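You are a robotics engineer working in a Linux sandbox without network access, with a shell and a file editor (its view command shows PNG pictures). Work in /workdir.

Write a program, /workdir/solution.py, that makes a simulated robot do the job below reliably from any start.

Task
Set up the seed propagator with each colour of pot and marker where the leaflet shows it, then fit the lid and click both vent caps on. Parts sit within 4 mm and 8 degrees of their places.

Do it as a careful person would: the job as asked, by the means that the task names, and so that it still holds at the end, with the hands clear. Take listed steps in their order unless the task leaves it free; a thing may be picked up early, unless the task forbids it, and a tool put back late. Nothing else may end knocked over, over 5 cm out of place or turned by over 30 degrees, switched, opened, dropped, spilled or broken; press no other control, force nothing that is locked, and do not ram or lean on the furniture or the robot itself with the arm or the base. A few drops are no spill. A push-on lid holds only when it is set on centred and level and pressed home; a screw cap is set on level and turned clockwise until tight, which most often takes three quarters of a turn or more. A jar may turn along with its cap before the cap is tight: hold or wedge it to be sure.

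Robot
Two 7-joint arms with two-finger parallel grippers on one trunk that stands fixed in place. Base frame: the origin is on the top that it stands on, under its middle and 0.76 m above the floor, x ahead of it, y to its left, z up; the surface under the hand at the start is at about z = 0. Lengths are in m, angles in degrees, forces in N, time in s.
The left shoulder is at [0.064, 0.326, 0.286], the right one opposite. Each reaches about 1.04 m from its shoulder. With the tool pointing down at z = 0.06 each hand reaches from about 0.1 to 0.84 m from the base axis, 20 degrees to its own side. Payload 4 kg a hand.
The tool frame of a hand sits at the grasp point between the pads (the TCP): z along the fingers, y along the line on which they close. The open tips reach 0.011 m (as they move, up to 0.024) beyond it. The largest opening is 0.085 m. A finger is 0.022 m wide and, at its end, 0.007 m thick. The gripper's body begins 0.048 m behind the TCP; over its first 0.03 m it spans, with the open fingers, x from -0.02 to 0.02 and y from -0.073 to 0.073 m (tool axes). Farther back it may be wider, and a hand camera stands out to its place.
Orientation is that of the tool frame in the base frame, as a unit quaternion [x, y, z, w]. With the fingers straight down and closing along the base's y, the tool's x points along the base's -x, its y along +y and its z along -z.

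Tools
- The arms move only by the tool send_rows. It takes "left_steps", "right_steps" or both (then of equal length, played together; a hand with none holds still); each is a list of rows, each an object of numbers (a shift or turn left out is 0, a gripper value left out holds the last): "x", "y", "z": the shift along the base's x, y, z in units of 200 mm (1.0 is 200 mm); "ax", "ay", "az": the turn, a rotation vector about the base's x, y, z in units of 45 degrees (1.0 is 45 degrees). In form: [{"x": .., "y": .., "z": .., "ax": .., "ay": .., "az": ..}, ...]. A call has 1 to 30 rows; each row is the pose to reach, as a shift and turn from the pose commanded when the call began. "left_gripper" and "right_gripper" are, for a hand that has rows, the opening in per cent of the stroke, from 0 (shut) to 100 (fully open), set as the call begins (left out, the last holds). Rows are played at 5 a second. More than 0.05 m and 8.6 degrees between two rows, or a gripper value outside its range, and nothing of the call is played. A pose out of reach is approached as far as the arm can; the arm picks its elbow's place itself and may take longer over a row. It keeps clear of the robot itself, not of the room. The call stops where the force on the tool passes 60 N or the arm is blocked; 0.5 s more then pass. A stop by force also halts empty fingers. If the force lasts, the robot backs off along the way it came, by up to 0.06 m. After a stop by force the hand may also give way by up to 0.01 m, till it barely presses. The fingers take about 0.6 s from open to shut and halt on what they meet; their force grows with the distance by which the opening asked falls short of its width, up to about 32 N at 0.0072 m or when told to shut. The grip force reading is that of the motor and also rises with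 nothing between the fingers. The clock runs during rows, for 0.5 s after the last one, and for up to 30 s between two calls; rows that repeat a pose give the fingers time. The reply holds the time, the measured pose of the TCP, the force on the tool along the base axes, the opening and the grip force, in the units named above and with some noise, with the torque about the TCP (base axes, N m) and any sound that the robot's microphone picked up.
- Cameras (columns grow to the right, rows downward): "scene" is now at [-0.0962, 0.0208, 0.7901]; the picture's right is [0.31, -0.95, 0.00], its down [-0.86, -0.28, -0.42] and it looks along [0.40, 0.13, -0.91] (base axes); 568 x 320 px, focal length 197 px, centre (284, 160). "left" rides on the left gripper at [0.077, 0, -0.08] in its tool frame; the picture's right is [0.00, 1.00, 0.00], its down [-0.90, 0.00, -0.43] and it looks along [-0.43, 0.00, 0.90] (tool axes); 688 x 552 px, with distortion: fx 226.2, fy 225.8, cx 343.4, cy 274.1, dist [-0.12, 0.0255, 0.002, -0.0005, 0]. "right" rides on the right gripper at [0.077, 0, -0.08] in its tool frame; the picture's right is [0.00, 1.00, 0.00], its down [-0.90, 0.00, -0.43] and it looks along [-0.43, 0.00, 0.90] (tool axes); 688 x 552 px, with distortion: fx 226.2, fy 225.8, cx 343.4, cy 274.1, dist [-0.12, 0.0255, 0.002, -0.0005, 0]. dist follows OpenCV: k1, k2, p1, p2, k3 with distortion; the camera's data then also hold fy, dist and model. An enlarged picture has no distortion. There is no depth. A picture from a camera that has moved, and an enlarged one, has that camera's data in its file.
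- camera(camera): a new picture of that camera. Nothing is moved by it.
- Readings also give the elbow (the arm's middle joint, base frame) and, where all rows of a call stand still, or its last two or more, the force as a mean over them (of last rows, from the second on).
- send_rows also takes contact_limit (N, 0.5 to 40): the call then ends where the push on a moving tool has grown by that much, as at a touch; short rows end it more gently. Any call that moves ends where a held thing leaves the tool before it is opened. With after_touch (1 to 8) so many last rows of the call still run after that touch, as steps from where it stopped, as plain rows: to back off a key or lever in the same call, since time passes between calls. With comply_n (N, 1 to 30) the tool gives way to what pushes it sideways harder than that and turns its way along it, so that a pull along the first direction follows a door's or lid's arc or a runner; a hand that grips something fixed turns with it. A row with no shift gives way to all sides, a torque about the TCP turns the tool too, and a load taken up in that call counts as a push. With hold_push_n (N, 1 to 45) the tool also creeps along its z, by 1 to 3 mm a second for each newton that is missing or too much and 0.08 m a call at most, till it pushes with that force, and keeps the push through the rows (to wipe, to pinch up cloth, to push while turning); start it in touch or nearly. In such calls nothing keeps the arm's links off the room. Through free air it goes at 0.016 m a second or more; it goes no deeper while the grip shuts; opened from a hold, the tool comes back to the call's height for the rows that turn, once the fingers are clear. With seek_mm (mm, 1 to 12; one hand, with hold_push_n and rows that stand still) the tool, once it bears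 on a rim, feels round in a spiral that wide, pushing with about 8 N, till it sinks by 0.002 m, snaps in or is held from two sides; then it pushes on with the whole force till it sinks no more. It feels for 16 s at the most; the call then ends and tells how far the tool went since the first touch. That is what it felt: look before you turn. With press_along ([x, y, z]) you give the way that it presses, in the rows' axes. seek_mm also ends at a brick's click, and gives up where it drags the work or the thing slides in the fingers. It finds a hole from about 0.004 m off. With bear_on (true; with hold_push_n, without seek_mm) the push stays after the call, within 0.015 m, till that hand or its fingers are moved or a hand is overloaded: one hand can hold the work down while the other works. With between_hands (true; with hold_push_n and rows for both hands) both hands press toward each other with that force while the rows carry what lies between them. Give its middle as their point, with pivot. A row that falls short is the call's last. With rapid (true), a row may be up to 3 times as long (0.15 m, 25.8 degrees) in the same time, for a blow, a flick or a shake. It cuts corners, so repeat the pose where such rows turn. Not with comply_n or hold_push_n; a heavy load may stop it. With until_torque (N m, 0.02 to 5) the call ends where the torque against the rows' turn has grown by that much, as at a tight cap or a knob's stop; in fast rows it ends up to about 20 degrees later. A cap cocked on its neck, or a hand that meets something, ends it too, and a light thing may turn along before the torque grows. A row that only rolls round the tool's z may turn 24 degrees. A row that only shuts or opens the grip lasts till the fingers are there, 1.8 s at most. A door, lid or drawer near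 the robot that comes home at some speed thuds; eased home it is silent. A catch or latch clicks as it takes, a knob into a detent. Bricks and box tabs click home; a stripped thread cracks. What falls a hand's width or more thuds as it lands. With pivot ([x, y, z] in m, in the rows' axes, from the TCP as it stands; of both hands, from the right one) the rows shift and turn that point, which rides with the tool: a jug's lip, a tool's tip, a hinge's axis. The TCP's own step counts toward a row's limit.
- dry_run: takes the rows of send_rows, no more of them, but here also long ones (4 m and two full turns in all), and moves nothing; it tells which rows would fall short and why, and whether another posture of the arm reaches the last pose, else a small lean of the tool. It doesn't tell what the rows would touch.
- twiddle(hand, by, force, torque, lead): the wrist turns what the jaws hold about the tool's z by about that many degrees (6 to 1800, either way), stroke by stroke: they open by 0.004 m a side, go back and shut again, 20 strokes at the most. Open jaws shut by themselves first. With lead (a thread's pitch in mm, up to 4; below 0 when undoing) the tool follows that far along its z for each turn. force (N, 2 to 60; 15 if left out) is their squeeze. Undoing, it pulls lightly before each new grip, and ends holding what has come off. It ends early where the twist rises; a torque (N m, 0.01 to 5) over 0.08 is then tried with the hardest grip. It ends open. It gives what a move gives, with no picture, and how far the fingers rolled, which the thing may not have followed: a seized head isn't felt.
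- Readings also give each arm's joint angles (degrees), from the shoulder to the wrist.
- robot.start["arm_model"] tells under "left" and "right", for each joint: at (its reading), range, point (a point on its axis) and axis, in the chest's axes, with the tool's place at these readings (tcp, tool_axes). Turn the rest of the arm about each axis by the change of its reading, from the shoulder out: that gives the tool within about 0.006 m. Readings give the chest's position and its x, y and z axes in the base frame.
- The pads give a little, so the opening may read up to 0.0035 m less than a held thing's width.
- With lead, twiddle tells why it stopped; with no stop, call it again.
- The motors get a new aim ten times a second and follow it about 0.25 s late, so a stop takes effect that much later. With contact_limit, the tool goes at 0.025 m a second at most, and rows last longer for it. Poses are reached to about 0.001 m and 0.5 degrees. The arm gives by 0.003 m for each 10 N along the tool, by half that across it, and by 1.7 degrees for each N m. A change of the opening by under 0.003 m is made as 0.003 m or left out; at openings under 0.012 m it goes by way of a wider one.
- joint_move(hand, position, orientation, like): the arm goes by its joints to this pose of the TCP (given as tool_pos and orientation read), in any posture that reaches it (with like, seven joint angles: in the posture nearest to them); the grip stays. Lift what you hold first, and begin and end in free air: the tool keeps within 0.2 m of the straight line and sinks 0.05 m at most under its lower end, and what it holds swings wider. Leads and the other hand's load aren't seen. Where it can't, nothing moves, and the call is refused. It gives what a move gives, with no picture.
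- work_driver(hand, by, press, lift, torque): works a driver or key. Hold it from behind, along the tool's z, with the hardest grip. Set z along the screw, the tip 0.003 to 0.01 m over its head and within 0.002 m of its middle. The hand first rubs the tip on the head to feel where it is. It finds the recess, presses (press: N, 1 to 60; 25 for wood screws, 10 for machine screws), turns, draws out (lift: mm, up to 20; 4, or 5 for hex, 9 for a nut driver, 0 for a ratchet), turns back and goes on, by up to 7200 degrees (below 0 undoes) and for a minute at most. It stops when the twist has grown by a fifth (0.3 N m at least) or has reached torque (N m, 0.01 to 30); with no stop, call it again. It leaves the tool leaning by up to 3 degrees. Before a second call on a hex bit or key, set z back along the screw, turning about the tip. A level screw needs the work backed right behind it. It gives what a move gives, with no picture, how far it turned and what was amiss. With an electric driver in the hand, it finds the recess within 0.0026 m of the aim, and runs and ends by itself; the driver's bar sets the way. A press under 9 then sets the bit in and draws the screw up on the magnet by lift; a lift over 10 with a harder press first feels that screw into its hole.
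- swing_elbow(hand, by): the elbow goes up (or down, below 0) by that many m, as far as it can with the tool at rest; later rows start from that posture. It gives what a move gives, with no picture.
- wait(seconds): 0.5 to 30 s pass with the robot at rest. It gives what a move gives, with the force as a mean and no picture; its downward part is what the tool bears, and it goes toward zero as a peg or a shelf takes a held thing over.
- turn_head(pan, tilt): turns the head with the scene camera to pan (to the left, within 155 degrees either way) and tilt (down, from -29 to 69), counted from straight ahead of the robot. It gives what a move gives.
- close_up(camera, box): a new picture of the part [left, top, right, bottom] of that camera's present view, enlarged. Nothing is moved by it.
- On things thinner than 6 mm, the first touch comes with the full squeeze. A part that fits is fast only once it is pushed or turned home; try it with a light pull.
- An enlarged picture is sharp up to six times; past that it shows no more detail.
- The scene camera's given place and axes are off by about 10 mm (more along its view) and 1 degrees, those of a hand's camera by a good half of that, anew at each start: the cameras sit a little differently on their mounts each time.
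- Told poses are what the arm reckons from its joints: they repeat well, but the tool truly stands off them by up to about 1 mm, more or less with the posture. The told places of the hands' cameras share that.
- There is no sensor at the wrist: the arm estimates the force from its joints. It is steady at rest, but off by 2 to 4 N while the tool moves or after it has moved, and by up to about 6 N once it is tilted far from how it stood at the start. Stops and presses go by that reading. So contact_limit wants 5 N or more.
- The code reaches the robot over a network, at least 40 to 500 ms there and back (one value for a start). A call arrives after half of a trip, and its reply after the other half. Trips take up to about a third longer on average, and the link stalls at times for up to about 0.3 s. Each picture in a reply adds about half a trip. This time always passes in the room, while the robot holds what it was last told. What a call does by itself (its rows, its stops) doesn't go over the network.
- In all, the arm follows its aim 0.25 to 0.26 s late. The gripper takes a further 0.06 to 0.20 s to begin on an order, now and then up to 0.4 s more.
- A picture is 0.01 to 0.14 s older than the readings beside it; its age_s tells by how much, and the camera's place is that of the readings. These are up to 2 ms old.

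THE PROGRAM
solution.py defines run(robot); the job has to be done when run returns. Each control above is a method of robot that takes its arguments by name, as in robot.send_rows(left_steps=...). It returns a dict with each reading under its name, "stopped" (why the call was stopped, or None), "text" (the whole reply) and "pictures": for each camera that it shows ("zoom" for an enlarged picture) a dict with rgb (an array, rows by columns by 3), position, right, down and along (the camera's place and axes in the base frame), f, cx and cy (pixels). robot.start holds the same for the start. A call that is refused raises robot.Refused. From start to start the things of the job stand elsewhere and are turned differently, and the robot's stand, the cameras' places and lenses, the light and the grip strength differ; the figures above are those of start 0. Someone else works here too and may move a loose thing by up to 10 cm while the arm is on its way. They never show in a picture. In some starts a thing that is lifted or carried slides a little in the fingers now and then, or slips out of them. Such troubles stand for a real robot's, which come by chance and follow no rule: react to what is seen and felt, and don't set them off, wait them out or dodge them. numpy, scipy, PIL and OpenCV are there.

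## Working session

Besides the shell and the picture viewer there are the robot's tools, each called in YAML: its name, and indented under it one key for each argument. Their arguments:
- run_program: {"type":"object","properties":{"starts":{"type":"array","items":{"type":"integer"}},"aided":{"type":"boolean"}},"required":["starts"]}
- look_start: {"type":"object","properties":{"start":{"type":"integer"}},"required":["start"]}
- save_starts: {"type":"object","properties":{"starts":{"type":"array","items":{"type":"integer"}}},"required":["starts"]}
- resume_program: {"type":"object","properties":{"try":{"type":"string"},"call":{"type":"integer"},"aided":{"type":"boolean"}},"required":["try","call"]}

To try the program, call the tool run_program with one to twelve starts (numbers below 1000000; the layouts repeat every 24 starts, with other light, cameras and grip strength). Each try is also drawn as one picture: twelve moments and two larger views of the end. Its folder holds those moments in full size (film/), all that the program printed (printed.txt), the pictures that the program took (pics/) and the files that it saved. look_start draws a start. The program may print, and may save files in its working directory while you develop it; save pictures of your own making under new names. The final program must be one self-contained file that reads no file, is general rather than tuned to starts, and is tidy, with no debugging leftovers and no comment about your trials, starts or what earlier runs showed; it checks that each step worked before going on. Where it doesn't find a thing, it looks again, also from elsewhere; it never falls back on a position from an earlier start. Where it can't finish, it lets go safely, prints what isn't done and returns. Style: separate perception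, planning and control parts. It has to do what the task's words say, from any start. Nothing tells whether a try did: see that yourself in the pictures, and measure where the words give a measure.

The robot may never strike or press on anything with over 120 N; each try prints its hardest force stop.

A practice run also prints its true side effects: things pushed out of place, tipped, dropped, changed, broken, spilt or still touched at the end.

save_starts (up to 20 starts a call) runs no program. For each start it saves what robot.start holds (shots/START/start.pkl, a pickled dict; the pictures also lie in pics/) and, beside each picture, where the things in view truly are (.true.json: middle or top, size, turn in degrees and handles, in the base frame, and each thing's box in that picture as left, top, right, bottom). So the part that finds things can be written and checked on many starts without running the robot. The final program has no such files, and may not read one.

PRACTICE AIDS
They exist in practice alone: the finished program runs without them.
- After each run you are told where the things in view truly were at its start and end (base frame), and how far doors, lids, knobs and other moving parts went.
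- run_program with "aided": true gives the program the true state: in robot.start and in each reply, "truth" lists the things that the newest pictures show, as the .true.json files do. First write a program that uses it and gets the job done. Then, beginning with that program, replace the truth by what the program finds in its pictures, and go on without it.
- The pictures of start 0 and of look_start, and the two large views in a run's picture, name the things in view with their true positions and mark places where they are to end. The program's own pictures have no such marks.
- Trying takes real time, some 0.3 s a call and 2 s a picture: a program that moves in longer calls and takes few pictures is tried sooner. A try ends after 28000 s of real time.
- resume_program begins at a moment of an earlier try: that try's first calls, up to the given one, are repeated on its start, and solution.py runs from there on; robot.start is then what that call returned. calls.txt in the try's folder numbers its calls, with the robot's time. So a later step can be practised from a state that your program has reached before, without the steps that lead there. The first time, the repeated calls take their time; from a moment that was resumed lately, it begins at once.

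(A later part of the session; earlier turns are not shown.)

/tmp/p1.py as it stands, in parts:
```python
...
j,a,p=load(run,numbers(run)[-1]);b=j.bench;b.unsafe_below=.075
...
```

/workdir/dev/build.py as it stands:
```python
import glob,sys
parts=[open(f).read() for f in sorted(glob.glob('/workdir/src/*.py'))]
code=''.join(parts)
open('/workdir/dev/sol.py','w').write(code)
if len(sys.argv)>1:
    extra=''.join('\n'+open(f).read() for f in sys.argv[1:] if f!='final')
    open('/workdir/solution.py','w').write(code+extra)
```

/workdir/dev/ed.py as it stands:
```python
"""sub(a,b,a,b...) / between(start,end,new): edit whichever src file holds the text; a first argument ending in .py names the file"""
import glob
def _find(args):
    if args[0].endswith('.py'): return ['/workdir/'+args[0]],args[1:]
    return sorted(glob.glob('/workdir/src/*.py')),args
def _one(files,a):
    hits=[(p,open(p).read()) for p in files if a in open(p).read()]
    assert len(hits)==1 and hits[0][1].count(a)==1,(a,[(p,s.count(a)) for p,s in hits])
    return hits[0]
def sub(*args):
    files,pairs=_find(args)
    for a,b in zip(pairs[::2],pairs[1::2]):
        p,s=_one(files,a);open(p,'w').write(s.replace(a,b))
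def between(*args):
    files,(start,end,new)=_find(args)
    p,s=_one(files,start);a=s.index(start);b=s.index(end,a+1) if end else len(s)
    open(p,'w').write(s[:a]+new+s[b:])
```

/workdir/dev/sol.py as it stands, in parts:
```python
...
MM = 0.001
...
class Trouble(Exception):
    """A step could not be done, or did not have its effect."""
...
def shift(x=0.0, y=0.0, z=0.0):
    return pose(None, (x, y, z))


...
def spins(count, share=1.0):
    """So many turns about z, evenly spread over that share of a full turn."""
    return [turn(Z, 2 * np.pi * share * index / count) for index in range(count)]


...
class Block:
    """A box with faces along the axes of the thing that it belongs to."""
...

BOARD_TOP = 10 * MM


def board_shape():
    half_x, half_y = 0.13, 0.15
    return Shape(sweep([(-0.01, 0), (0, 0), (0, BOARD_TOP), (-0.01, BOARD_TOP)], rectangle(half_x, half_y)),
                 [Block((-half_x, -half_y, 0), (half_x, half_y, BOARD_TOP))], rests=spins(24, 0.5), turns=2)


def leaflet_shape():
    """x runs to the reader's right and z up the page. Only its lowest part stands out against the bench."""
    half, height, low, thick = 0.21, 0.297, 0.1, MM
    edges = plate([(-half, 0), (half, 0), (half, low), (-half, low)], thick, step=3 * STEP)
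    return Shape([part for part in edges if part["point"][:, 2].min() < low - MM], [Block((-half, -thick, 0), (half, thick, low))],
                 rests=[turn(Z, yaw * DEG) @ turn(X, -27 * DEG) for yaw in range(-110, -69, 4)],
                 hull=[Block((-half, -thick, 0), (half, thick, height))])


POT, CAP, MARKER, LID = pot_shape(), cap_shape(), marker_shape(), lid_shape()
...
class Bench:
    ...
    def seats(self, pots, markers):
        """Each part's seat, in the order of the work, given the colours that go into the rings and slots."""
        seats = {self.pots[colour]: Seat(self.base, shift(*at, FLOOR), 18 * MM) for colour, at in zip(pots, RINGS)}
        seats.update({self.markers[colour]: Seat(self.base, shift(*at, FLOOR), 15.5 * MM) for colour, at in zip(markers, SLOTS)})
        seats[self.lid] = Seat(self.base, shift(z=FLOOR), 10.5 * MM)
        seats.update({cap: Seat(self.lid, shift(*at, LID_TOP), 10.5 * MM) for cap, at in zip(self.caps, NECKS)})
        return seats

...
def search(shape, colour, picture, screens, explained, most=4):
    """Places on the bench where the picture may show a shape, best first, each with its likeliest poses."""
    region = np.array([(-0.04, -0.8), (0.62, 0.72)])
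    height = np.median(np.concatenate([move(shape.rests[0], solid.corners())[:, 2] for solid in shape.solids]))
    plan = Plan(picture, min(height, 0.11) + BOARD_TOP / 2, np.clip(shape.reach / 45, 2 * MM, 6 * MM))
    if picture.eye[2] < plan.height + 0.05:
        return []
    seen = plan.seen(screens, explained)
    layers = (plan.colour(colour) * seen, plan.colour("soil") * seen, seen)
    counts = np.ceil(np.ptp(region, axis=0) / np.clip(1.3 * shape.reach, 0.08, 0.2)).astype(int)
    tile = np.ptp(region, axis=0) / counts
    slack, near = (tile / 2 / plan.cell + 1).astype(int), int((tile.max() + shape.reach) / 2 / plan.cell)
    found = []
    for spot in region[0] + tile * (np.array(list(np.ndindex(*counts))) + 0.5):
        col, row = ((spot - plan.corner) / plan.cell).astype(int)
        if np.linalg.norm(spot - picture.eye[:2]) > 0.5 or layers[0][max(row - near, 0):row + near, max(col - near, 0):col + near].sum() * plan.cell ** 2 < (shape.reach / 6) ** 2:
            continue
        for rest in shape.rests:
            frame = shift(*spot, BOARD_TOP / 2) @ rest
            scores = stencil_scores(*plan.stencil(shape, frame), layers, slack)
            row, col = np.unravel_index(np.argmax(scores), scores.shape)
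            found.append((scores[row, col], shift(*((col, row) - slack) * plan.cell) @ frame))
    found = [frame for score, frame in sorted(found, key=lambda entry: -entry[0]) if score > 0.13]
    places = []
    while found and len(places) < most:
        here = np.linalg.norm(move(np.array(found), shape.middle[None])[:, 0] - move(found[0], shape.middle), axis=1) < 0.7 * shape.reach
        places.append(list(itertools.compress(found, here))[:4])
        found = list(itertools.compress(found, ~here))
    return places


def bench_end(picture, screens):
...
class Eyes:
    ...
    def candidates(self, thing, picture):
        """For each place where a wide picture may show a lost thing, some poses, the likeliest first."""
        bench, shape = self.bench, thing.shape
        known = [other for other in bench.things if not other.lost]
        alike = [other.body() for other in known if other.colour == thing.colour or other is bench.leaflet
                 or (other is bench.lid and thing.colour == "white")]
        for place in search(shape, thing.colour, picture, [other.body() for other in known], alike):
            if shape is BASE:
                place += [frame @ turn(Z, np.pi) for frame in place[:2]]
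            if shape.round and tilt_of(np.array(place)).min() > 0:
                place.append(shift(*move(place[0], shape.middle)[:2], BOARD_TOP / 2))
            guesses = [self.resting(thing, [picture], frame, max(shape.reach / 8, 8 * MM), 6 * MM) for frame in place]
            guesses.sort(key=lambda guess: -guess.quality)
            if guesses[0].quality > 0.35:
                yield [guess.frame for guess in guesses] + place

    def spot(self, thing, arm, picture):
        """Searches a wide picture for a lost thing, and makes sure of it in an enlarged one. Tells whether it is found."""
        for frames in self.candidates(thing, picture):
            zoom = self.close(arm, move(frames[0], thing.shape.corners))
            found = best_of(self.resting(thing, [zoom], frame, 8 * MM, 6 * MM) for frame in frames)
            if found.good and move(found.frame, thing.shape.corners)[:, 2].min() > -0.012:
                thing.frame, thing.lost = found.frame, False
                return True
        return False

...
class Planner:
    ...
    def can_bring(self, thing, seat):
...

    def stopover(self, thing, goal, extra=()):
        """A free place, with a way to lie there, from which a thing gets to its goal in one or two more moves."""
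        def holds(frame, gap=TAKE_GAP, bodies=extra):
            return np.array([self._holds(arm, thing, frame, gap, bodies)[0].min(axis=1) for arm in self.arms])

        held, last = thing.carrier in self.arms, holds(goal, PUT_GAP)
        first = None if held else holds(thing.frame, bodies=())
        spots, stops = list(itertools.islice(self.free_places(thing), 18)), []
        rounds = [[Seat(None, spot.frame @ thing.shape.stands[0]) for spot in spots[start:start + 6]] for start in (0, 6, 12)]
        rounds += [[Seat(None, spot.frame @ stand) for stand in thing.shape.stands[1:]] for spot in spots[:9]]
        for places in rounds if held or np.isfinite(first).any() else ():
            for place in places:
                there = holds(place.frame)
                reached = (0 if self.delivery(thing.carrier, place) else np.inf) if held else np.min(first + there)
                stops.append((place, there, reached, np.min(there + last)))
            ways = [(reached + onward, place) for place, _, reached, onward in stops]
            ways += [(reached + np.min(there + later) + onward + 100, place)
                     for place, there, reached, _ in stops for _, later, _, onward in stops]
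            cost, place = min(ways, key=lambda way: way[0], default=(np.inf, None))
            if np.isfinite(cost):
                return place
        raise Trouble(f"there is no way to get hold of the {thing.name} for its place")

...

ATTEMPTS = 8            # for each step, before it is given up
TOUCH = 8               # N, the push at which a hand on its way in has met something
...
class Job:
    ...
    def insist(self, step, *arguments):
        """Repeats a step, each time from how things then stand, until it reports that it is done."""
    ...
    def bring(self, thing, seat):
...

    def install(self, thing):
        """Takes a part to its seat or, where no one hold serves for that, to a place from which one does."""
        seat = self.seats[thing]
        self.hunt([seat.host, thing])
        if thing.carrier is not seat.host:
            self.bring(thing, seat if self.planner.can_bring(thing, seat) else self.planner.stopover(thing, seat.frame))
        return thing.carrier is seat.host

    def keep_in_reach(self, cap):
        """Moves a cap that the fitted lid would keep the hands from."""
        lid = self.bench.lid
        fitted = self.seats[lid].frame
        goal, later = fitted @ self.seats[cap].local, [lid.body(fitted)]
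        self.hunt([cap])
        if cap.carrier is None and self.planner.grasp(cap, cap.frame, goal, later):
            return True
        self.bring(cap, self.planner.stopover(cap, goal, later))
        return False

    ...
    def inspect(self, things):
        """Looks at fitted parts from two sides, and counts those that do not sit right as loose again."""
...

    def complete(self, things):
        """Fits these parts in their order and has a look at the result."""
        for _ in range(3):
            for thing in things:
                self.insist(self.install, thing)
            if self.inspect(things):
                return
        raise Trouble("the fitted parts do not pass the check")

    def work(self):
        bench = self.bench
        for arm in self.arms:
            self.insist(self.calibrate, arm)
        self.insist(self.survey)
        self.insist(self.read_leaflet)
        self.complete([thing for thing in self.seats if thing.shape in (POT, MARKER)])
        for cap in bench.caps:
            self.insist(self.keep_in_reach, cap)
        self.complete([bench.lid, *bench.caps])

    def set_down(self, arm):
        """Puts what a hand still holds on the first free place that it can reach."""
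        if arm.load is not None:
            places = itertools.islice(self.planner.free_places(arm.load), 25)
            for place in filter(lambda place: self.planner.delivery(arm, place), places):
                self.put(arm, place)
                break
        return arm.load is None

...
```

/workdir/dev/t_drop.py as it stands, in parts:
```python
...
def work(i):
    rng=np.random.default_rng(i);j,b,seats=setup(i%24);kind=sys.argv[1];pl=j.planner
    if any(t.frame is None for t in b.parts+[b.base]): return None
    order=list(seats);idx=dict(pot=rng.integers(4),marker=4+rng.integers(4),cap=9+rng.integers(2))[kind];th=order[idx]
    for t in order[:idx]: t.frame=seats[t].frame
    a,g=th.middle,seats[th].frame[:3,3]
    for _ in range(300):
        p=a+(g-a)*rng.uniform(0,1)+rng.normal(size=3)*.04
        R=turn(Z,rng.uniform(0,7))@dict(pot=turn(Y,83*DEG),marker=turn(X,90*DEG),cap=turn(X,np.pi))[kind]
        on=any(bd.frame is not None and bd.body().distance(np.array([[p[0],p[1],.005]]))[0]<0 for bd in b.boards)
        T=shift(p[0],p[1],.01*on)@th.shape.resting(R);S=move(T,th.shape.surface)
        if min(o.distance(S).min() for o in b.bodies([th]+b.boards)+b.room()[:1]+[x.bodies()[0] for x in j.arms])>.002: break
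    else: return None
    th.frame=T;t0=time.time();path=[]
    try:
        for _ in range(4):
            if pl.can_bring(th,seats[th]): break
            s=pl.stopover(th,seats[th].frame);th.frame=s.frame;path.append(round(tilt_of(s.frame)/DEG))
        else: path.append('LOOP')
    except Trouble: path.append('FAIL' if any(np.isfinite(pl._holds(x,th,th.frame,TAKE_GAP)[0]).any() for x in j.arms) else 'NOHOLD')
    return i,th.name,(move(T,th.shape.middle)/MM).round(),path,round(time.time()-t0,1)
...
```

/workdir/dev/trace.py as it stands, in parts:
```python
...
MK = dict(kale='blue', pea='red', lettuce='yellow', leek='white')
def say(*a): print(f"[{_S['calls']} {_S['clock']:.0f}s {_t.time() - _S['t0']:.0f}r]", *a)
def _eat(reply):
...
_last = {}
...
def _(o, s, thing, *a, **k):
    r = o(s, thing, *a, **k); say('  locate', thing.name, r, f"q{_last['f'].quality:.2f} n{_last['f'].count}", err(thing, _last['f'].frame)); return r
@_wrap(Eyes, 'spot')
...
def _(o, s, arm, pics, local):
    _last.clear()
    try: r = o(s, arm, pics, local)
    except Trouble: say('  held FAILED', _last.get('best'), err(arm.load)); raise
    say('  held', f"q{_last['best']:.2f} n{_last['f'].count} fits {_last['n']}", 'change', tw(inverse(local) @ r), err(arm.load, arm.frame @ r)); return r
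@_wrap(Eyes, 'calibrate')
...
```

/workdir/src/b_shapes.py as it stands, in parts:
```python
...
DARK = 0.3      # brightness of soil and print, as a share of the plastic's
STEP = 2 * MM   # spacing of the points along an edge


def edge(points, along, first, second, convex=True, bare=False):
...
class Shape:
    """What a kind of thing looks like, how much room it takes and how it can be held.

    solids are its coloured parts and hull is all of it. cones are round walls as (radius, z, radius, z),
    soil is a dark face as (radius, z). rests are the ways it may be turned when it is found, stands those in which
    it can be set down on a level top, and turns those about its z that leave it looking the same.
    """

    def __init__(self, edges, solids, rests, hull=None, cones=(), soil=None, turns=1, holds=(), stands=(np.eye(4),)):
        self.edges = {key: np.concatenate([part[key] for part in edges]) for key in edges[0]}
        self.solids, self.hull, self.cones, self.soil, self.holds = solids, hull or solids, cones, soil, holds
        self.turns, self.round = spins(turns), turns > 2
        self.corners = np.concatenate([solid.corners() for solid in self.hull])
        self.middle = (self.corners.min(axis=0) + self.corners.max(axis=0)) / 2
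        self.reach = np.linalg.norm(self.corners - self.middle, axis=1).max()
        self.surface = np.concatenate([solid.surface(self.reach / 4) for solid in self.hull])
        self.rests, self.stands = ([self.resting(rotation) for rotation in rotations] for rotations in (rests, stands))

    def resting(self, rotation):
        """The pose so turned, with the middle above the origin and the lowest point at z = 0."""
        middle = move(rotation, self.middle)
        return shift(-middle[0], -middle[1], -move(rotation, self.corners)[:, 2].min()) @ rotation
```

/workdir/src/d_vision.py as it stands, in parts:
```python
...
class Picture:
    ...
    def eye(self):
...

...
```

```bash
cd /workdir; python3 - <<'E'
import sys;sys.path.insert(0,'dev')
from ed import *
sub('ATTEMPTS = 8            # for each step, before it is given up','ATTEMPTS = 6            # at a step, before it is put off or given up')
sub('''        if thing.carrier is not seat.host:
            self.bring(thing, seat if self.planner.can_bring(thing, seat) else self.planner.stopover(thing, seat.frame))
''','''        if thing.carrier is not seat.host:
            self.bring(thing, seat if self.planner.can_bring(thing, seat) else self.stopover(thing, seat.frame))
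''',
'''        self.bring(cap, self.planner.stopover(cap, goal, later))''','''        self.bring(cap, self.stopover(cap, goal, later))''',
'''    def install(self, thing):''','''    def stopover(self, thing, goal, extra=()):
        place = self.planner.stopover(thing, goal, extra)
        if place is None:
            thing.lost = thing.carrier is None
            raise Trouble(f"there is no way to get hold of the {thing.name} for its place")
        return place

    def install(self, thing):''',
'''                return place
        raise Trouble(f"there is no way to get hold of the {thing.name} for its place")
''','''                return place
        return None
''','from which a thing gets to its goal in one or two more moves."""','from which a thing gets to its goal in one or two more moves; or None."""')
between('    def complete(self, things):','    def set_down','''    def complete(self, things):
        """Fits these parts in their order, putting off any that will not go, and has a look at the result."""
        for _ in range(3):
            for thing in things:
                try:
                    self.insist(self.install, thing)
                except Trouble:
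                    print(f"Putting off the {thing.name}.")
                    for arm in self.arms:
                        self.insist(self.set_down, arm)
            if all(thing.carrier is not None for thing in things) and self.inspect(things):
                return
        raise Trouble("not all parts could be fitted")

    def work(self):
        bench = self.bench
        for arm in self.arms:
            self.insist(self.calibrate, arm)
        self.insist(self.survey)
        self.insist(self.read_leaflet)
        self.complete([thing for thing in self.seats if thing.shape in (POT, MARKER)])
        for cap in bench.caps:
            self.insist(self.keep_in_reach, cap)
        self.insist(self.install, bench.lid)
        self.complete([bench.lid, *bench.caps])

''')
# big flat things lie on the top itself
sub('''        for place in search(shape, thing.colour''','''        upward = shape.floor + MM
        for place in search(shape, thing.colour''',
'max(shape.reach / 8, 8 * MM), 6 * MM)','max(shape.reach / 8, 8 * MM), upward)',
'[zoom], frame, 8 * MM, 6 * MM)','[zoom], frame, 8 * MM, thing.shape.floor + MM)',
'frame = shift(*spot, BOARD_TOP / 2) @ rest','frame = shift(*spot, shape.floor) @ rest',
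'min(height, 0.11) + BOARD_TOP / 2','min(height, 0.11) + shape.floor',
'[:2], BOARD_TOP / 2))','[:2], shape.floor))',
'stands=(np.eye(4),)):','stands=(np.eye(4),),\n                 floor=BOARD_TOP / 2):',
'        self.turns, self.round = spins(turns), turns > 2','        self.turns, self.round, self.floor = spins(turns), turns > 2, floor',
'rests=spins(24, 0.5), turns=2)','rests=spins(24, 0.5), turns=2, floor=0)',
'hull=[Block((-half, -thick, 0), (half, thick, height))])','hull=[Block((-half, -thick, 0), (half, thick, height))], floor=MM)',
'BOARD_TOP = 10 * MM\n\n\n','',
'STEP = 2 * MM   # spacing of the points along an edge\n','STEP = 2 * MM   # spacing of the points along an edge\nBOARD_TOP = 10 * MM\n',
'leave it looking the same.\n','leave it looking the same.\n    floor is the middle of the range of heights at which it may rest.\n')
sub('dev/t_drop.py',"s=pl.stopover(th,seats[th].frame);","s=j.stopover(th,seats[th].frame);")
sub('dev/trace.py','''f"q{_last['f'].quality:.2f} n''','''f"q{_last['f'].quality:.2f} t{_last['f'].tint:.2f} n''','''f"q{_last['best']:.2f} n''','''f"q{_last['best']:.2f} t{_last['f'].tint:.2f} n''')
open('dev/trace.py','a').write('''
_run = run
def run(robot):
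    _run(robot)
    for _ in range(24): print(' ' * 99)
''' if 0 else '')
E
python3 dev/build.py dev/trace.py; timeout 300 python3 dev/t_wide.py 011 base board leaflet lid | tail -20
```

```text
011_start24 73 base vis 0.32 d 0.41 n0 rank [] err -1.0 q 0.00 tilt 0/0
011_start25 37 base vis 0.91 d 0.58 n1 rank [] err -1.0 q 0.00 tilt 0/0
011_start25 134 base vis 0.83 d 0.49 n1 rank [] err -1.0 q 0.00 tilt 0/0
011_start25 134 leaflet vis 0.40 d 0.58 n1 rank [] err -1.0 q 0.00 tilt 0/27
011_start36 73 board 2 vis 0.33 d 0.52 n3 rank [] err -1.0 q 0.00 tilt 0/0
011_start36 82 base vis 0.47 d 0.35 n1 rank [] err -1.0 q 0.00 tilt 0/0
011_start36 82 board 2 vis 0.33 d 0.38 n2 rank [] err -1.0 q 0.00 tilt 0/0
base 14 found 0.71 false 0.64 time 2.69
leaflet 10 found 0.90 false 1.30 time 0.81
board 17 found 0.88 false 1.29 time 1.99
lid 11 found 1.00 false 0.09 time 1.22
```

```bash
cd /workdir; python3 - <<'E'
import sys;sys.path.insert(0,'dev')
from ed import *
sub('dev/trace.py','''def say(*a): print(f"[{_S['calls']} {_S['clock']:.0f}s {_t.time() - _S['t0']:.0f}r]", *a)''',
'''_print = print
def say(*a):
    with open('log.txt', 'a') as f: _print(f"[{_S['calls']} {_S['clock']:.0f}s {_t.time() - _S['t0']:.0f}r]", *a, file=f)
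def print(*a):
    say('**', *a)
    if not a[0].startswith('Trying'): _print(*a)''')
E
python3 dev/build.py dev/trace.py
```

```text
(no output)
```

run_program:
  starts: [48,49,50,51,53,56,60,61]
  aided: true

```text
start 48: the program ran to its end; ended at 620 s after 343 calls; force stops 0; side effects: none; picture: runs/012_start48/film.png
truly, at the start (base frame, m): propagator base middle [0.284, 0.05, 0.017], turned -93.0 degrees; yellow seed pot middle [0.326, 0.499, 0.027], turned 79.0 degrees; lettuce plant marker middle [0.4, 0.284, 0.05], turned -90.0 degrees; blue seed pot middle [0.492, 0.32, 0.027], turned -71.0 degrees; kale plant marker middle [0.4, 0.408, 0.05], turned -90.0 degrees; white seed pot middle [0.167, 0.412, 0.037], turned -88.0 degrees; leek plant marker middle [0.4, 0.222, 0.05], turned -90.0 degrees; red seed pot middle [0.34, 0.297, 0.037], turned 35.0 degrees; pea plant marker middle [0.4, 0.346, 0.05], turned -90.0 degrees; propagator lid middle [0.276, -0.225, 0.074], turned -88.0 degrees; vent cap middle [0.147, 0.233, 0.018], turned -15.0 degrees; vent cap middle [0.269, 0.199, 0.018], turned 114.0 degrees; cosmos drawer middle [0.603, 0.435, 0.376], slid to 0.0 (shut 0.0, open 0.1); sorrel drawer middle [0.603, 0.006, 0.376], slid to 0.0 (shut 0.0, open 0.1); marigold drawer middle [0.603, 0.292, 0.376], slid to 0.0 (shut 0.0, open 0.1); leaflet middle [0.555, 0.025, 0.133], turned -88.0 degrees
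truly, at the end (base frame, m): propagator base middle [0.284, 0.05, 0.017], turned -93.0 degrees; yellow seed pot middle [0.361, 0.09, 0.043], turned -58.0 degrees; lettuce plant marker middle [0.312, 0.093, 0.056], turned -93.0 degrees; blue seed pot middle [0.513, 0.287, 0.026], turned -86.0 degrees; kale plant marker middle [0.308, 0.005, 0.056], turned -93.0 degrees; white seed pot middle [0.253, 0.095, 0.043], turned -73.0 degrees; leek plant marker middle [0.204, 0.097, 0.056], turned -93.0 degrees; red seed pot middle [0.248, 0.007, 0.043], turned -59.0 degrees; pea plant marker middle [0.199, 0.009, 0.056], turned -94.0 degrees; propagator lid middle [0.276, -0.225, 0.074], turned -88.0 degrees; vent cap middle [0.146, 0.233, 0.018], turned -15.0 degrees; vent cap middle [0.268, 0.199, 0.018], turned 114.0 degrees; marigold drawer middle [0.603, 0.292, 0.376], slid to 0.0 (shut 0.0, open 0.1); seed pot board middle [0.284, 0.315, 0.012], turned -90.0 degrees; cosmos drawer middle [0.603, 0.435, 0.376], slid to 0.0 (shut 0.0, open 0.1); lid board middle [0.276, -0.225, 0.005], turned -88.0 degrees
truly, parts that move: cosmos drawer slides from 0 (shut) to 100 (open) mm: 0 at the start, 0 to 0 on the way, 0 at the end; sorrel drawer slides from 0 (shut) to 100 (open) mm: 0 at the start, 0 to 0 on the way, 0 at the end; marigold drawer slides from 0 (shut) to 100 (open) mm: 0 at the start, 0 to 0 on the way, 0 at the end; fennel drawer slides from 0 (shut) to 100 (open) mm: 0 at the start, 0 to 0 on the way, 0 at the end
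Putting off the blue pot.
Putting off the blue pot.
Putting off the blue pot.
Stopped: not all parts could be fitted.
Not done: blue pot, lid, vent cap 1, vent cap 2.

start 49: the program ran to its end; ended at 417 s after 249 calls; force stops 0; side effects: none; picture: runs/012_start49/film.png
truly, at the start (base frame, m): propagator base middle [0.238, -0.109, 0.017], turned 85.0 degrees; yellow seed pot middle [0.344, 0.277, 0.037], turned -172.0 degrees; lettuce plant marker middle [0.391, 0.141, 0.05], turned -90.0 degrees; blue seed pot middle [0.186, 0.332, 0.027], turned -156.0 degrees; kale plant marker middle [0.39, 0.265, 0.05], turned -90.0 degrees; white seed pot middle [0.142, 0.141, 0.037], turned 34.0 degrees; leek plant marker middle [0.392, 0.079, 0.05], turned -90.0 degrees; red seed pot middle [0.319, 0.172, 0.037], turned -123.0 degrees; pea plant marker middle [0.391, 0.203, 0.05], turned -90.0 degrees; propagator lid middle [0.26, -0.351, 0.074], turned 88.0 degrees; vent cap middle [0.342, 0.051, 0.018], turned 174.0 degrees; vent cap middle [0.121, 0.058, 0.016], turned 117.0 degrees; fennel drawer middle [0.603, -0.002, 0.376], slid to 0.0 (shut 0.0, open 0.1); sorrel drawer middle [0.603, -0.145, 0.376], slid to 0.0 (shut 0.0, open 0.1); leaflet middle [0.558, -0.15, 0.133], turned -89.0 degrees; cosmos drawer middle [0.603, 0.284, 0.376], slid to 0.0 (shut 0.0, open 0.1)
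truly, at the end (base frame, m): propagator base middle [0.238, -0.109, 0.017], turned 85.0 degrees; yellow seed pot middle [0.16, -0.146, 0.043], turned 78.0 degrees; lettuce plant marker middle [0.242, 0.201, 0.012], turned 180.0 degrees; blue seed pot middle [0.186, 0.332, 0.027], turned -156.0 degrees; kale plant marker middle [0.39, 0.265, 0.05], turned -90.0 degrees; white seed pot middle [0.268, -0.156, 0.043], turned 12.0 degrees; leek plant marker middle [0.392, 0.079, 0.05], turned -90.0 degrees; red seed pot middle [0.276, -0.068, 0.043], turned -173.0 degrees; pea plant marker middle [0.391, 0.203, 0.05], turned -90.0 degrees; propagator lid middle [0.26, -0.351, 0.074], turned 88.0 degrees; vent cap middle [0.342, 0.051, 0.018], turned 174.0 degrees; vent cap middle [0.121, 0.058, 0.016], turned 117.0 degrees; lid board middle [0.284, -0.382, 0.005], turned -90.0 degrees; seed pot board middle [0.276, 0.171, 0.012], turned -90.0 degrees; leaflet middle [0.558, -0.15, 0.133], turned -89.0 degrees; yellow t-shirt middle [0.312, -0.665, 0.035], its own corners (two of the hem, then the upper outer ends) [[0.296, -0.711, 0.006], [0.3, -0.646, 0.005], [0.297, -0.579, 0.005], [0.351, -0.726, 0.005]], the middle of its top edge [0.314, -0.617, 0.036], 20% lying open
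truly, parts that move: fennel drawer slides from 0 (shut) to 100 (open) mm: 0 at the start, 0 to 0 on the way, 0 at the end; sorrel drawer slides from 0 (shut) to 100 (open) mm: 0 at the start, 0 to 0 on the way, 0 at the end; cosmos drawer slides from 0 (shut) to 100 (open) mm: 0 at the start, 0 to 0 on the way, 0 at the end; marigold drawer slides from 0 (shut) to 100 (open) mm: 0 at the start, 0 to 0 on the way, 0 at the end
Putting off the blue pot.
Putting off the yellow marker.
Stopped: a step failed again and again.
Not done: blue pot, red marker, white marker, blue marker, yellow marker, lid, vent cap 1, vent cap 2.

start 50: the program ran to its end; ended at 726 s after 389 calls; force stops 0; side effects: none; picture: runs/012_start50/film.png
truly, at the start (base frame, m): propagator base middle [0.302, 0.081, 0.017], turned -85.0 degrees; yellow seed pot middle [0.329, 0.488, 0.037], turned -1.0 degrees; lettuce plant marker middle [0.396, 0.36, 0.05], turned -89.0 degrees; blue seed pot middle [0.207, 0.391, 0.037], turned 12.0 degrees; kale plant marker middle [0.394, 0.484, 0.05], turned -89.0 degrees; white seed pot middle [0.173, 0.502, 0.037], turned 90.0 degrees; leek plant marker middle [0.397, 0.298, 0.05], turned -89.0 degrees; red seed pot middle [0.292, 0.404, 0.037], turned 155.0 degrees; pea plant marker middle [0.395, 0.422, 0.05], turned -89.0 degrees; propagator lid middle [0.253, -0.208, 0.074], turned 81.0 degrees; vent cap middle [0.13, 0.149, 0.008], turned 7.0 degrees; vent cap middle [0.134, 0.267, 0.015], turned -73.0 degrees; cosmos drawer middle [0.603, 0.484, 0.376], slid to 0.0 (shut 0.0, open 0.1); marigold drawer middle [0.603, 0.341, 0.376], slid to 0.0 (shut 0.0, open 0.1); leaflet middle [0.553, 0.111, 0.133],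 turned -91.0 degrees; fennel drawer middle [0.603, 0.198, 0.376], slid to 0.0 (shut 0.0, open 0.1)
truly, at the end (base frame, m): propagator base middle [0.302, 0.081, 0.017], turned -85.0 degrees; yellow seed pot middle [0.372, 0.131, 0.043], turned -67.0 degrees; lettuce plant marker middle [0.323, 0.127, 0.056], turned -87.0 degrees; blue seed pot middle [0.38, 0.045, 0.043], turned -21.0 degrees; kale plant marker middle [0.331, 0.04, 0.056], turned -85.0 degrees; white seed pot middle [0.264, 0.122, 0.043], turned 65.0 degrees; leek plant marker middle [0.216, 0.117, 0.056], turned -86.0 degrees; red seed pot middle [0.273, 0.034, 0.043], turned 145.0 degrees; pea plant marker middle [0.224, 0.03, 0.056], turned 93.0 degrees; propagator lid middle [0.253, -0.208, 0.074], turned 81.0 degrees; vent cap middle [0.13, 0.149, 0.008], turned 7.0 degrees; vent cap middle [0.134, 0.267, 0.015], turned -72.0 degrees; marigold drawer middle [0.603, 0.341, 0.376], slid to 0.0 (shut 0.0, open 0.1); yellow t-shirt middle [0.312, -0.465, 0.035], its own corners (two of the hem, then the upper outer ends) [[0.296, -0.511, 0.006], [0.3, -0.446, 0.005], [0.297, -0.379, 0.005], [0.351, -0.526, 0.005]], the middle of its top edge [0.314, -0.417, 0.036], 20% lying open; seed pot board middle [0.28, 0.389, 0.012], turned -89.0 degrees; fennel drawer middle [0.603, 0.198, 0.376], slid to 0.0 (shut 0.0, open 0.1)
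truly, parts that move: cosmos drawer slides from 0 (shut) to 100 (open) mm: 0 at the start, 0 to 0 on the way, 0 at the end; marigold drawer slides from 0 (shut) to 100 (open) mm: 0 at the start, 0 to 0 on the way, 0 at the end; fennel drawer slides from 0 (shut) to 100 (open) mm: 0 at the start, 0 to 0 on the way, 0 at the end
The red marker does not sit right.
The red marker does not sit right.
The red marker does not sit right.
Stopped: not all parts could be fitted.
Not done: red marker, lid, vent cap 1, vent cap 2.

start 51: the program ran to its end; ended at 993 s after 504 calls; force stops 0; side effects: none; picture: runs/012_start51/film.png
truly, at the start (base frame, m): propagator base middle [0.293, 0.001, 0.017], turned -93.0 degrees; yellow seed pot middle [0.301, 0.438, 0.027], turned 174.0 degrees; lettuce plant marker middle [0.4, 0.234, 0.05], turned -90.0 degrees; blue seed pot middle [0.159, 0.427, 0.027], turned 153.0 degrees; kale plant marker middle [0.4, 0.358, 0.05], turned -90.0 degrees; white seed pot middle [0.415, 0.445, 0.027], turned -133.0 degrees; leek plant marker middle [0.4, 0.172, 0.05], turned -90.0 degrees; red seed pot middle [0.312, 0.238, 0.037], turned 82.0 degrees; pea plant marker middle [0.4, 0.296, 0.05], turned -90.0 degrees; propagator lid middle [0.257, -0.279, 0.074], turned 176.0 degrees; vent cap middle [0.121, 0.055, 0.008], turned 7.0 degrees; vent cap middle [0.189, 0.186, 0.018], turned -157.0 degrees; marigold drawer middle [0.603, 0.241, 0.376], slid to 0.0 (shut 0.0, open 0.1); fennel drawer middle [0.603, 0.098, 0.376], slid to 0.0 (shut 0.0, open 0.1); leaflet middle [0.565, -0.01, 0.133], turned -90.0 degrees; seed pot board middle [0.285, 0.265, 0.012], turned -90.0 degrees
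truly, at the end (base frame, m): propagator base middle [0.293, 0.001, 0.017], turned -93.0 degrees; yellow seed pot middle [0.369, 0.041, 0.043], turned -159.0 degrees; lettuce plant marker middle [0.32, 0.043, 0.056], turned -93.0 degrees; blue seed pot middle [0.364, -0.047, 0.043], turned -45.0 degrees; kale plant marker middle [0.315, -0.045, 0.056], turned 87.0 degrees; white seed pot middle [0.261, 0.046, 0.043], turned 104.0 degrees; leek plant marker middle [0.212, 0.049, 0.056], turned -93.0 degrees; red seed pot middle [0.256, -0.042, 0.043], turned 49.0 degrees; pea plant marker middle [0.208, -0.038, 0.056], turned -96.0 degrees; propagator lid middle [0.293, 0.0, 0.08], turned -93.0 degrees; vent cap middle [0.218, 0.005, 0.126], turned 95.0 degrees; vent cap middle [0.368, -0.004, 0.126], turned 154.0 degrees; marigold drawer middle [0.603, 0.241, 0.376], slid to 0.0 (shut 0.0, open 0.1); lid board middle [0.3, -0.263, 0.005], turned -90.0 degrees; seed pot board middle [0.285, 0.265, 0.012], turned -90.0 degrees; yellow t-shirt middle [0.312, -0.565, 0.035], its own corners (two of the hem, then the upper outer ends) [[0.296, -0.611, 0.006], [0.3, -0.546, 0.005], [0.297, -0.479, 0.005], [0.351, -0.626, 0.005]], the middle of its top edge [0.314, -0.517, 0.036], 20% lying open
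truly, parts that move: marigold drawer slides from 0 (shut) to 100 (open) mm: 0 at the start, 0 to 0 on the way, 0 at the end; fennel drawer slides from 0 (shut) to 100 (open) mm: 0 at the start, 0 to 0 on the way, 0 at the end; cosmos drawer slides from 0 (shut) to 100 (open) mm: 0 at the start, 0 to 0 on the way, 0 at the end; sorrel drawer slides from 0 (shut) to 100 (open) mm: 0 at the start, 0 to 0 on the way, 0 at the end
Putting off the blue marker.
Done: pots, markers, lid and both vent caps are fitted.

start 53: the program ran to its end; ended at 336 s after 153 calls; force stops 0; side effects: seed pot lettuce is still touched; picture: runs/012_start53/film.png
truly, at the start (base frame, m): propagator base middle [0.268, 0.108, 0.017], turned -88.0 degrees; yellow seed pot middle [0.296, 0.552, 0.025], turned 17.0 degrees; lettuce plant marker middle [0.4, 0.334, 0.05], turned -90.0 degrees; blue seed pot middle [0.455, 0.365, 0.032], turned 89.0 degrees; kale plant marker middle [0.4, 0.458, 0.05], turned -90.0 degrees; white seed pot middle [0.164, 0.487, 0.037], turned -163.0 degrees; leek plant marker middle [0.4, 0.272, 0.05], turned -90.0 degrees; red seed pot middle [0.334, 0.366, 0.037], turned -83.0 degrees; pea plant marker middle [0.4, 0.396, 0.05], turned -90.0 degrees; propagator lid middle [0.266, -0.169, 0.074], turned -88.0 degrees; vent cap middle [0.337, 0.286, 0.018], turned -162.0 degrees; vent cap middle [0.186, 0.281, 0.018], turned -74.0 degrees; marigold drawer middle [0.603, 0.341, 0.376], slid to 0.0 (shut 0.0, open 0.1); sorrel drawer middle [0.603, 0.055, 0.376], slid to 0.0 (shut 0.0, open 0.1); fennel drawer middle [0.603, 0.198, 0.376], slid to 0.0 (shut 0.0, open 0.1); seed pot board middle [0.285, 0.365, 0.012], turned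 -90.0 degrees
truly, at the end (base frame, m): propagator base middle [0.268, 0.108, 0.017], turned -88.0 degrees; yellow seed pot middle [0.321, 0.351, 0.296], turned -156.0 degrees; lettuce plant marker middle [0.4, 0.334, 0.05], turned -90.0 degrees; blue seed pot middle [0.455, 0.365, 0.032], turned 89.0 degrees; kale plant marker middle [0.4, 0.458, 0.05], turned -90.0 degrees; white seed pot middle [0.164, 0.487, 0.037], turned -163.0 degrees; leek plant marker middle [0.4, 0.272, 0.05], turned -90.0 degrees; red seed pot middle [0.334, 0.366, 0.037], turned -83.0 degrees; pea plant marker middle [0.4, 0.396, 0.05], turned -90.0 degrees; propagator lid middle [0.266, -0.169, 0.074], turned -88.0 degrees; vent cap middle [0.337, 0.286, 0.018], turned -162.0 degrees; vent cap middle [0.186, 0.281, 0.018], turned -74.0 degrees; yellow t-shirt middle [0.312, -0.465, 0.035], its own corners (two of the hem, then the upper outer ends) [[0.296, -0.511, 0.006], [0.3, -0.446, 0.005], [0.297, -0.379, 0.005], [0.351, -0.526, 0.005]], the middle of its top edge [0.314, -0.417, 0.036], 20% lying open; seed pot board middle [0.285, 0.365, 0.012], turned -90.0 degrees; fennel drawer middle [0.603, 0.198, 0.376], slid to 0.0 (shut 0.0, open 0.1); ironing tub middle [0.3, -0.465, 0.035], turned -90.0 degrees
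truly, parts that move: marigold drawer slides from 0 (shut) to 100 (open) mm: 0 at the start, 0 to 0 on the way, 0 at the end; sorrel drawer slides from 0 (shut) to 100 (open) mm: 0 at the start, 0 to 0 on the way, 0 at the end; fennel drawer slides from 0 (shut) to 100 (open) mm: 0 at the start, 0 to 0 on the way, 0 at the end; cosmos drawer slides from 0 (shut) to 100 (open) mm: 0 at the start, 0 to 0 on the way, 0 at the end
Putting off the yellow pot.
Stopped: a step failed again and again.
Not done: red pot, white pot, blue pot, yellow pot, red marker, white marker, blue marker, yellow marker, lid, vent cap 1, vent cap 2.

start 56: the program ran to its end; ended at 282 s after 122 calls; force stops 0; side effects: seed pot lettuce is still touched; picture: runs/012_start56/film.png
truly, at the start (base frame, m): propagator base middle [0.318, -0.064, 0.017], turned -84.0 degrees; yellow seed pot middle [0.319, 0.411, 0.026], turned 163.0 degrees; lettuce plant marker middle [0.4, 0.198, 0.05], turned -85.0 degrees; blue seed pot middle [0.114, 0.203, 0.032], turned 113.0 degrees; kale plant marker middle [0.39, 0.322, 0.05], turned -85.0 degrees; white seed pot middle [0.158, 0.365, 0.027], turned -31.0 degrees; leek plant marker middle [0.405, 0.137, 0.05], turned -85.0 degrees; red seed pot middle [0.314, 0.212, 0.037], turned -85.0 degrees; pea plant marker middle [0.395, 0.26, 0.05], turned -85.0 degrees; propagator lid middle [0.257, -0.299, 0.074], turned 89.0 degrees; vent cap middle [0.187, 0.096, 0.018], turned 13.0 degrees; vent cap middle [0.242, 0.134, 0.018], turned 24.0 degrees; fennel drawer middle [0.603, 0.048, 0.376], slid to 0.0 (shut 0.0, open 0.1); sorrel drawer middle [0.603, -0.095, 0.376], slid to 0.0 (shut 0.0, open 0.1); seed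 pot board middle [0.283, 0.22, 0.012], turned -85.0 degrees; leaflet middle [0.565, -0.06, 0.133], turned -90.0 degrees
truly, at the end (base frame, m): propagator base middle [0.318, -0.064, 0.017], turned -84.0 degrees; yellow seed pot middle [0.312, 0.34, 0.296], turned -142.0 degrees; lettuce plant marker middle [0.4, 0.198, 0.05], turned -85.0 degrees; blue seed pot middle [0.114, 0.203, 0.032], turned 113.0 degrees; kale plant marker middle [0.39, 0.322, 0.05], turned -85.0 degrees; white seed pot middle [0.158, 0.365, 0.027], turned -31.0 degrees; leek plant marker middle [0.405, 0.137, 0.05], turned -85.0 degrees; red seed pot middle [0.314, 0.212, 0.037], turned -85.0 degrees; pea plant marker middle [0.395, 0.26, 0.05], turned -85.0 degrees; propagator lid middle [0.257, -0.299, 0.074], turned 89.0 degrees; vent cap middle [0.187, 0.096, 0.018], turned 13.0 degrees; vent cap middle [0.242, 0.134, 0.018], turned 24.0 degrees; lid board middle [0.301, -0.326, 0.005], turned -90.0 degrees; marigold drawer middle [0.603, 0.191, 0.376], slid to 0.0 (shut 0.0, open 0.1); seed pot board middle [0.283, 0.22, 0.012], turned -85.0 degrees; sorrel drawer middle [0.603, -0.095, 0.376], slid to 0.0 (shut 0.0, open 0.1)
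truly, parts that move: fennel drawer slides from 0 (shut) to 100 (open) mm: 0 at the start, 0 to 0 on the way, 0 at the end; sorrel drawer slides from 0 (shut) to 100 (open) mm: 0 at the start, 0 to 0 on the way, 0 at the end; marigold drawer slides from 0 (shut) to 100 (open) mm: 0 at the start, 0 to 0 on the way, 0 at the end
Putting off the yellow pot.
Stopped: a step failed again and again.
Not done: red pot, white pot, blue pot, yellow pot, red marker, white marker, blue marker, yellow marker, lid, vent cap 1, vent cap 2.

start 60: the program ran to its end; ended at 2767 s after 1552 calls; force stops 0; side effects: seed marker pea is still touched; picture: runs/012_start60/film.png
truly, at the start (base frame, m): propagator base middle [0.254, -0.095, 0.017], turned -89.0 degrees; yellow seed pot middle [0.255, 0.279, 0.037], turned -118.0 degrees; lettuce plant marker middle [0.411, 0.127, 0.05], turned -91.0 degrees; blue seed pot middle [0.15, 0.239, 0.037], turned -113.0 degrees; kale plant marker middle [0.413, 0.251, 0.05], turned -91.0 degrees; white seed pot middle [0.125, 0.108, 0.032], turned -113.0 degrees; leek plant marker middle [0.409, 0.065, 0.05], turned -91.0 degrees; red seed pot middle [0.326, 0.15, 0.037], turned -91.0 degrees; pea plant marker middle [0.412, 0.189, 0.05], turned -91.0 degrees; propagator lid middle [0.261, -0.411, 0.074], turned -86.0 degrees; vent cap middle [0.279, 0.072, 0.018], turned 7.0 degrees; vent cap middle [0.229, -0.249, 0.015], turned 107.0 degrees; fennel drawer middle [0.603, -0.002, 0.376], slid to 0.0 (shut 0.0, open 0.1); cosmos drawer middle [0.603, 0.284, 0.376], slid to 0.0 (shut 0.0, open 0.1); sorrel drawer middle [0.603, -0.145, 0.376], slid to 0.0 (shut 0.0, open 0.1); leaflet middle [0.565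, -0.11, 0.133], turned -90.0 degrees
truly, at the end (base frame, m): propagator base middle [0.254, -0.095, 0.017], turned -89.0 degrees; yellow seed pot middle [0.326, -0.05, 0.043], turned -161.0 degrees; lettuce plant marker middle [0.278, -0.051, 0.056], turned -89.0 degrees; blue seed pot middle [0.329, -0.138, 0.043], turned 173.0 degrees; kale plant marker middle [0.085, 0.18, 0.015], turned 2.0 degrees; white seed pot middle [0.219, -0.053, 0.043], turned -154.0 degrees; leek plant marker middle [0.326, 0.099, 0.012], turned -135.0 degrees; red seed pot middle [0.221, -0.14, 0.043], turned -105.0 degrees; pea plant marker middle [0.33, 0.33, 0.26], turned 66.0 degrees; propagator lid middle [0.261, -0.411, 0.074], turned -86.0 degrees; vent cap middle [0.275, 0.069, 0.018], turned 4.0 degrees; vent cap middle [0.229, -0.249, 0.015], turned 107.0 degrees; cosmos drawer middle [0.603, 0.284, 0.376], slid to 0.0 (shut 0.0, open 0.1); lid board middle [0.283, -0.385, 0.005], turned -86.0 degrees; sorrel drawer middle [0.603, -0.145, 0.376], slid to 0.0 (shut 0.0, open 0.1); marigold drawer middle [0.603, 0.141, 0.376], slid to 0.0 (shut 0.0, open 0.1)
truly, parts that move: fennel drawer slides from 0 (shut) to 100 (open) mm: 0 at the start, 0 to 0 on the way, 0 at the end; cosmos drawer slides from 0 (shut) to 100 (open) mm: 0 at the start, 0 to 0 on the way, 0 at the end; sorrel drawer slides from 0 (shut) to 100 (open) mm: 0 at the start, 0 to 0 on the way, 0 at the end; marigold drawer slides from 0 (shut) to 100 (open) mm: 0 at the start, 0 to 0 on the way, 0 at the end
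Putting off the blue marker.
Putting off the white marker.
Putting off the red marker.
Putting off the blue marker.
Putting off the white marker.
Putting off the red marker.
Stopped: a step failed again and again.
Not done: red marker, white marker, blue marker, lid, vent cap 1, vent cap 2.

start 61: the program ran to its end; ended at 1015 s after 576 calls; force stops 0; side effects: seed marker kale is still touched; picture: runs/012_start61/film.png
truly, at the start (base frame, m): propagator base middle [0.295, -0.01, 0.017], turned -90.0 degrees; yellow seed pot middle [0.336, 0.391, 0.037], turned 156.0 degrees; lettuce plant marker middle [0.4, 0.234, 0.05], turned -90.0 degrees; blue seed pot middle [0.185, 0.298, 0.037], turned -139.0 degrees; kale plant marker middle [0.4, 0.358, 0.05], turned -90.0 degrees; white seed pot middle [0.138, 0.451, 0.025], turned -146.0 degrees; leek plant marker middle [0.4, 0.172, 0.05], turned -90.0 degrees; red seed pot middle [0.333, 0.303, 0.037], turned -68.0 degrees; pea plant marker middle [0.4, 0.296, 0.05], turned -90.0 degrees; propagator lid middle [0.259, -0.271, 0.074], turned -11.0 degrees; vent cap middle [0.196, 0.129, 0.016], turned -101.0 degrees; vent cap middle [0.128, 0.192, 0.016], turned 74.0 degrees; fennel drawer middle [0.603, 0.098, 0.376], slid to 0.0 (shut 0.0, open 0.1); sorrel drawer middle [0.603, -0.045, 0.376], slid to 0.0 (shut 0.0, open 0.1); cosmos drawer middle [0.603, 0.384, 0.376], slid to 0.0 (shut 0.0, open 0.1); leaflet middle [0.565, -0.01, 0.133], turned -90.0 degrees
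truly, at the end (base frame, m): propagator base middle [0.295, -0.01, 0.017], turned -90.0 degrees; yellow seed pot middle [0.37, 0.034, 0.043], turned 126.0 degrees; lettuce plant marker middle [0.32, 0.034, 0.056], turned -91.0 degrees; blue seed pot middle [0.369, -0.054, 0.043], turned 131.0 degrees; kale plant marker middle [0.33, 0.331, 0.26], turned -65.0 degrees; white seed pot middle [0.138, 0.451, 0.025], turned -146.0 degrees; leek plant marker middle [0.213, 0.035, 0.056], turned -89.0 degrees; red seed pot middle [0.261, -0.054, 0.043], turned -171.0 degrees; pea plant marker middle [0.212, -0.054, 0.056], turned -92.0 degrees; propagator lid middle [0.259, -0.271, 0.074], turned -11.0 degrees; vent cap middle [0.196, 0.128, 0.016], turned -101.0 degrees; vent cap middle [0.128, 0.192, 0.015], turned 74.0 degrees; lid board middle [0.299, -0.29, 0.005], turned -89.0 degrees; seed pot board middle [0.285, 0.265, 0.012], turned -90.0 degrees; yellow t-shirt middle [0.312, -0.565, 0.035], its own corners (two of the hem, then the upper outer ends) [[0.296, -0.611, 0.006], [0.3, -0.546, 0.005], [0.297, -0.479, 0.005], [0.351, -0.626, 0.005]], the middle of its top edge [0.314, -0.517, 0.036], 20% lying open; ironing tub middle [0.3, -0.565, 0.035], turned -90.0 degrees
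truly, parts that move: fennel drawer slides from 0 (shut) to 100 (open) mm: 0 at the start, 0 to 0 on the way, 0 at the end; sorrel drawer slides from 0 (shut) to 100 (open) mm: 0 at the start, 0 to 0 on the way, 0 at the end; cosmos drawer slides from 0 (shut) to 100 (open) mm: 0 at the start, 0 to 0 on the way, 0 at the end; marigold drawer slides from 0 (shut) to 100 (open) mm: 0 at the start, 0 to 0 on the way, 0 at the end
Putting off the white pot.
Putting off the blue marker.
Putting off the white pot.
Putting off the blue marker.
Stopped: a step failed again and again.
Not done: white pot, blue marker, lid, vent cap 1, vent cap 2.
```

```bash
cd /workdir; for s in 48 49 50 51 53 56 60 61; do echo "== $s"; grep -E '\*\*|STOP|TRUTH' runs/012_start$s/log.txt | sed -E 's/^\[[^]]*\] +//' | cut -c1-130 | uniq -c | head -14; done
```

```text
== 48
      1 STOP joint_move stopped (left hand): the held thing left the tool; the commanded pose is now the measured one
      1 ** Trying again: the blue pot is not between the fingers.
      5 ** Trying again: there is no way to get hold of the blue pot for its place.
      1 ** Putting off the blue pot.
      1 ** Trying again: the blue marker cannot be made out in the hand.
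      6 ** Trying again: there is no way to get hold of the blue pot for its place.
      1 ** Putting off the blue pot.
      6 ** Trying again: there is no way to get hold of the blue pot for its place.
      1 ** Putting off the blue pot.
      1 ** Stopped: not all parts could be fitted.
      1 ** Not done: blue pot, lid, vent cap 1, vent cap 2.
== 49
      1 ** Trying again: the leaflet cannot be read.
      1 ** Trying again: the blue pot is not where it was.
      5 ** Trying again: no clear way for the right arm.
      1 ** Putting off the blue pot.
      6 ** Trying again: no clear way for the right arm.
      1 ** Putting off the yellow marker.
      5 ** Trying again: the yellow marker does not go down into its place.
      1 STOP send_rows stopped in row 2 (left hand): the held thing left the tool; the commanded pose is now the measured one
      1 ** Trying again: the yellow marker is not between the fingers.
      1 ** Stopped: a step failed again and again.
      1 TRUTH moved yellow marker [0.242, 0.2, 0.02] -> [0.242, 0.201, 0.012] 90
      1 ** Not done: blue pot, red marker, white marker, blue marker, yellow marker, lid, vent cap 1, vent cap 2.
== 50
      1 TRUTH moved blue pot [0.207, 0.391, 0.037] -> [0.224, 0.298, 0.037] 0
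      1 ** Trying again: the blue pot has moved.
      3 ** The red marker does not sit right.
      1 ** Stopped: not all parts could be fitted.
      1 ** Not done: red marker, lid, vent cap 1, vent cap 2.
== 51
      6 ** Trying again: no clear way for the right arm.
      1 ** Putting off the blue marker.
      1 ** Trying again: the red marker is not where it was put.
      1 ** Trying again: the blue marker cannot be made out in the hand.
      1 ** Done: pots, markers, lid and both vent caps are fitted.
== 53
      2 ** Trying again: the yellow pot cannot be made out in the hand.
      1 ** Trying again: the yellow pot cannot be put there as it is held.
      3 ** Trying again: the yellow pot cannot be made out in the hand.
      1 ** Putting off the yellow pot.
      1 ** Stopped: a step failed again and again.
      1 ** Not done: red pot, white pot, blue pot, yellow pot, red marker, white marker, blue marker, yellow marker, lid, vent cap 1, vent
== 56
      3 ** Trying again: the yellow pot is not where it was.
      3 ** Trying again: the yellow pot cannot be made out in the hand.
      1 ** Putting off the yellow pot.
      1 ** Stopped: a step failed again and again.
      1 ** Not done: red pot, white pot, blue pot, yellow pot, red marker, white marker, blue marker, yellow marker, lid, vent cap 1, vent
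== 60
      1 ** Trying again: the blue marker is not where it was.
      5 ** Trying again: no clear way for the right arm.
      1 ** Putting off the blue marker.
      1 ** Trying again: the blue marker is not where it was put.
      1 ** Trying again: there is no way to get hold of the white marker for its place.
      1 STOP joint_move stopped (right hand): the held thing left the tool; the commanded pose is now the measured one
      1 ** Trying again: the white marker is not between the fingers.
      4 ** Trying again: there is no way to get hold of the white marker for its place.
      1 ** Putting off the white marker.
      6 ** Trying again: no clear way for the right arm.
      1 ** Putting off the red marker.
      6 ** Trying again: no clear way for the right arm.
      1 ** Putting off the blue marker.
      4 ** Trying again: the blue marker does not stay lined up with its place.
== 61
      6 ** Trying again: there is no way to get hold of the white pot for its place.
      1 ** Putting off the white pot.
      6 ** Trying again: the blue marker cannot be made out in the hand.
      1 ** Putting off the blue marker.
      6 ** Trying again: there is no way to get hold of the white pot for its place.
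      1 ** Putting off the white pot.
      1 ** Trying again: the blue marker does not stay lined up with its place.
      1 ** Trying again: there is no place to look from.
      4 ** Trying again: the blue marker cannot be made out in the hand.
      1 ** Putting off the blue marker.
      6 ** Trying again: the blue marker does not go down into its place.
      1 ** Stopped: a step failed again and again.
      6 ** Trying again: the blue marker does not go down into its place.
      1 ** Not done: white pot, blue marker, lid, vent cap 1, vent cap 2.
```

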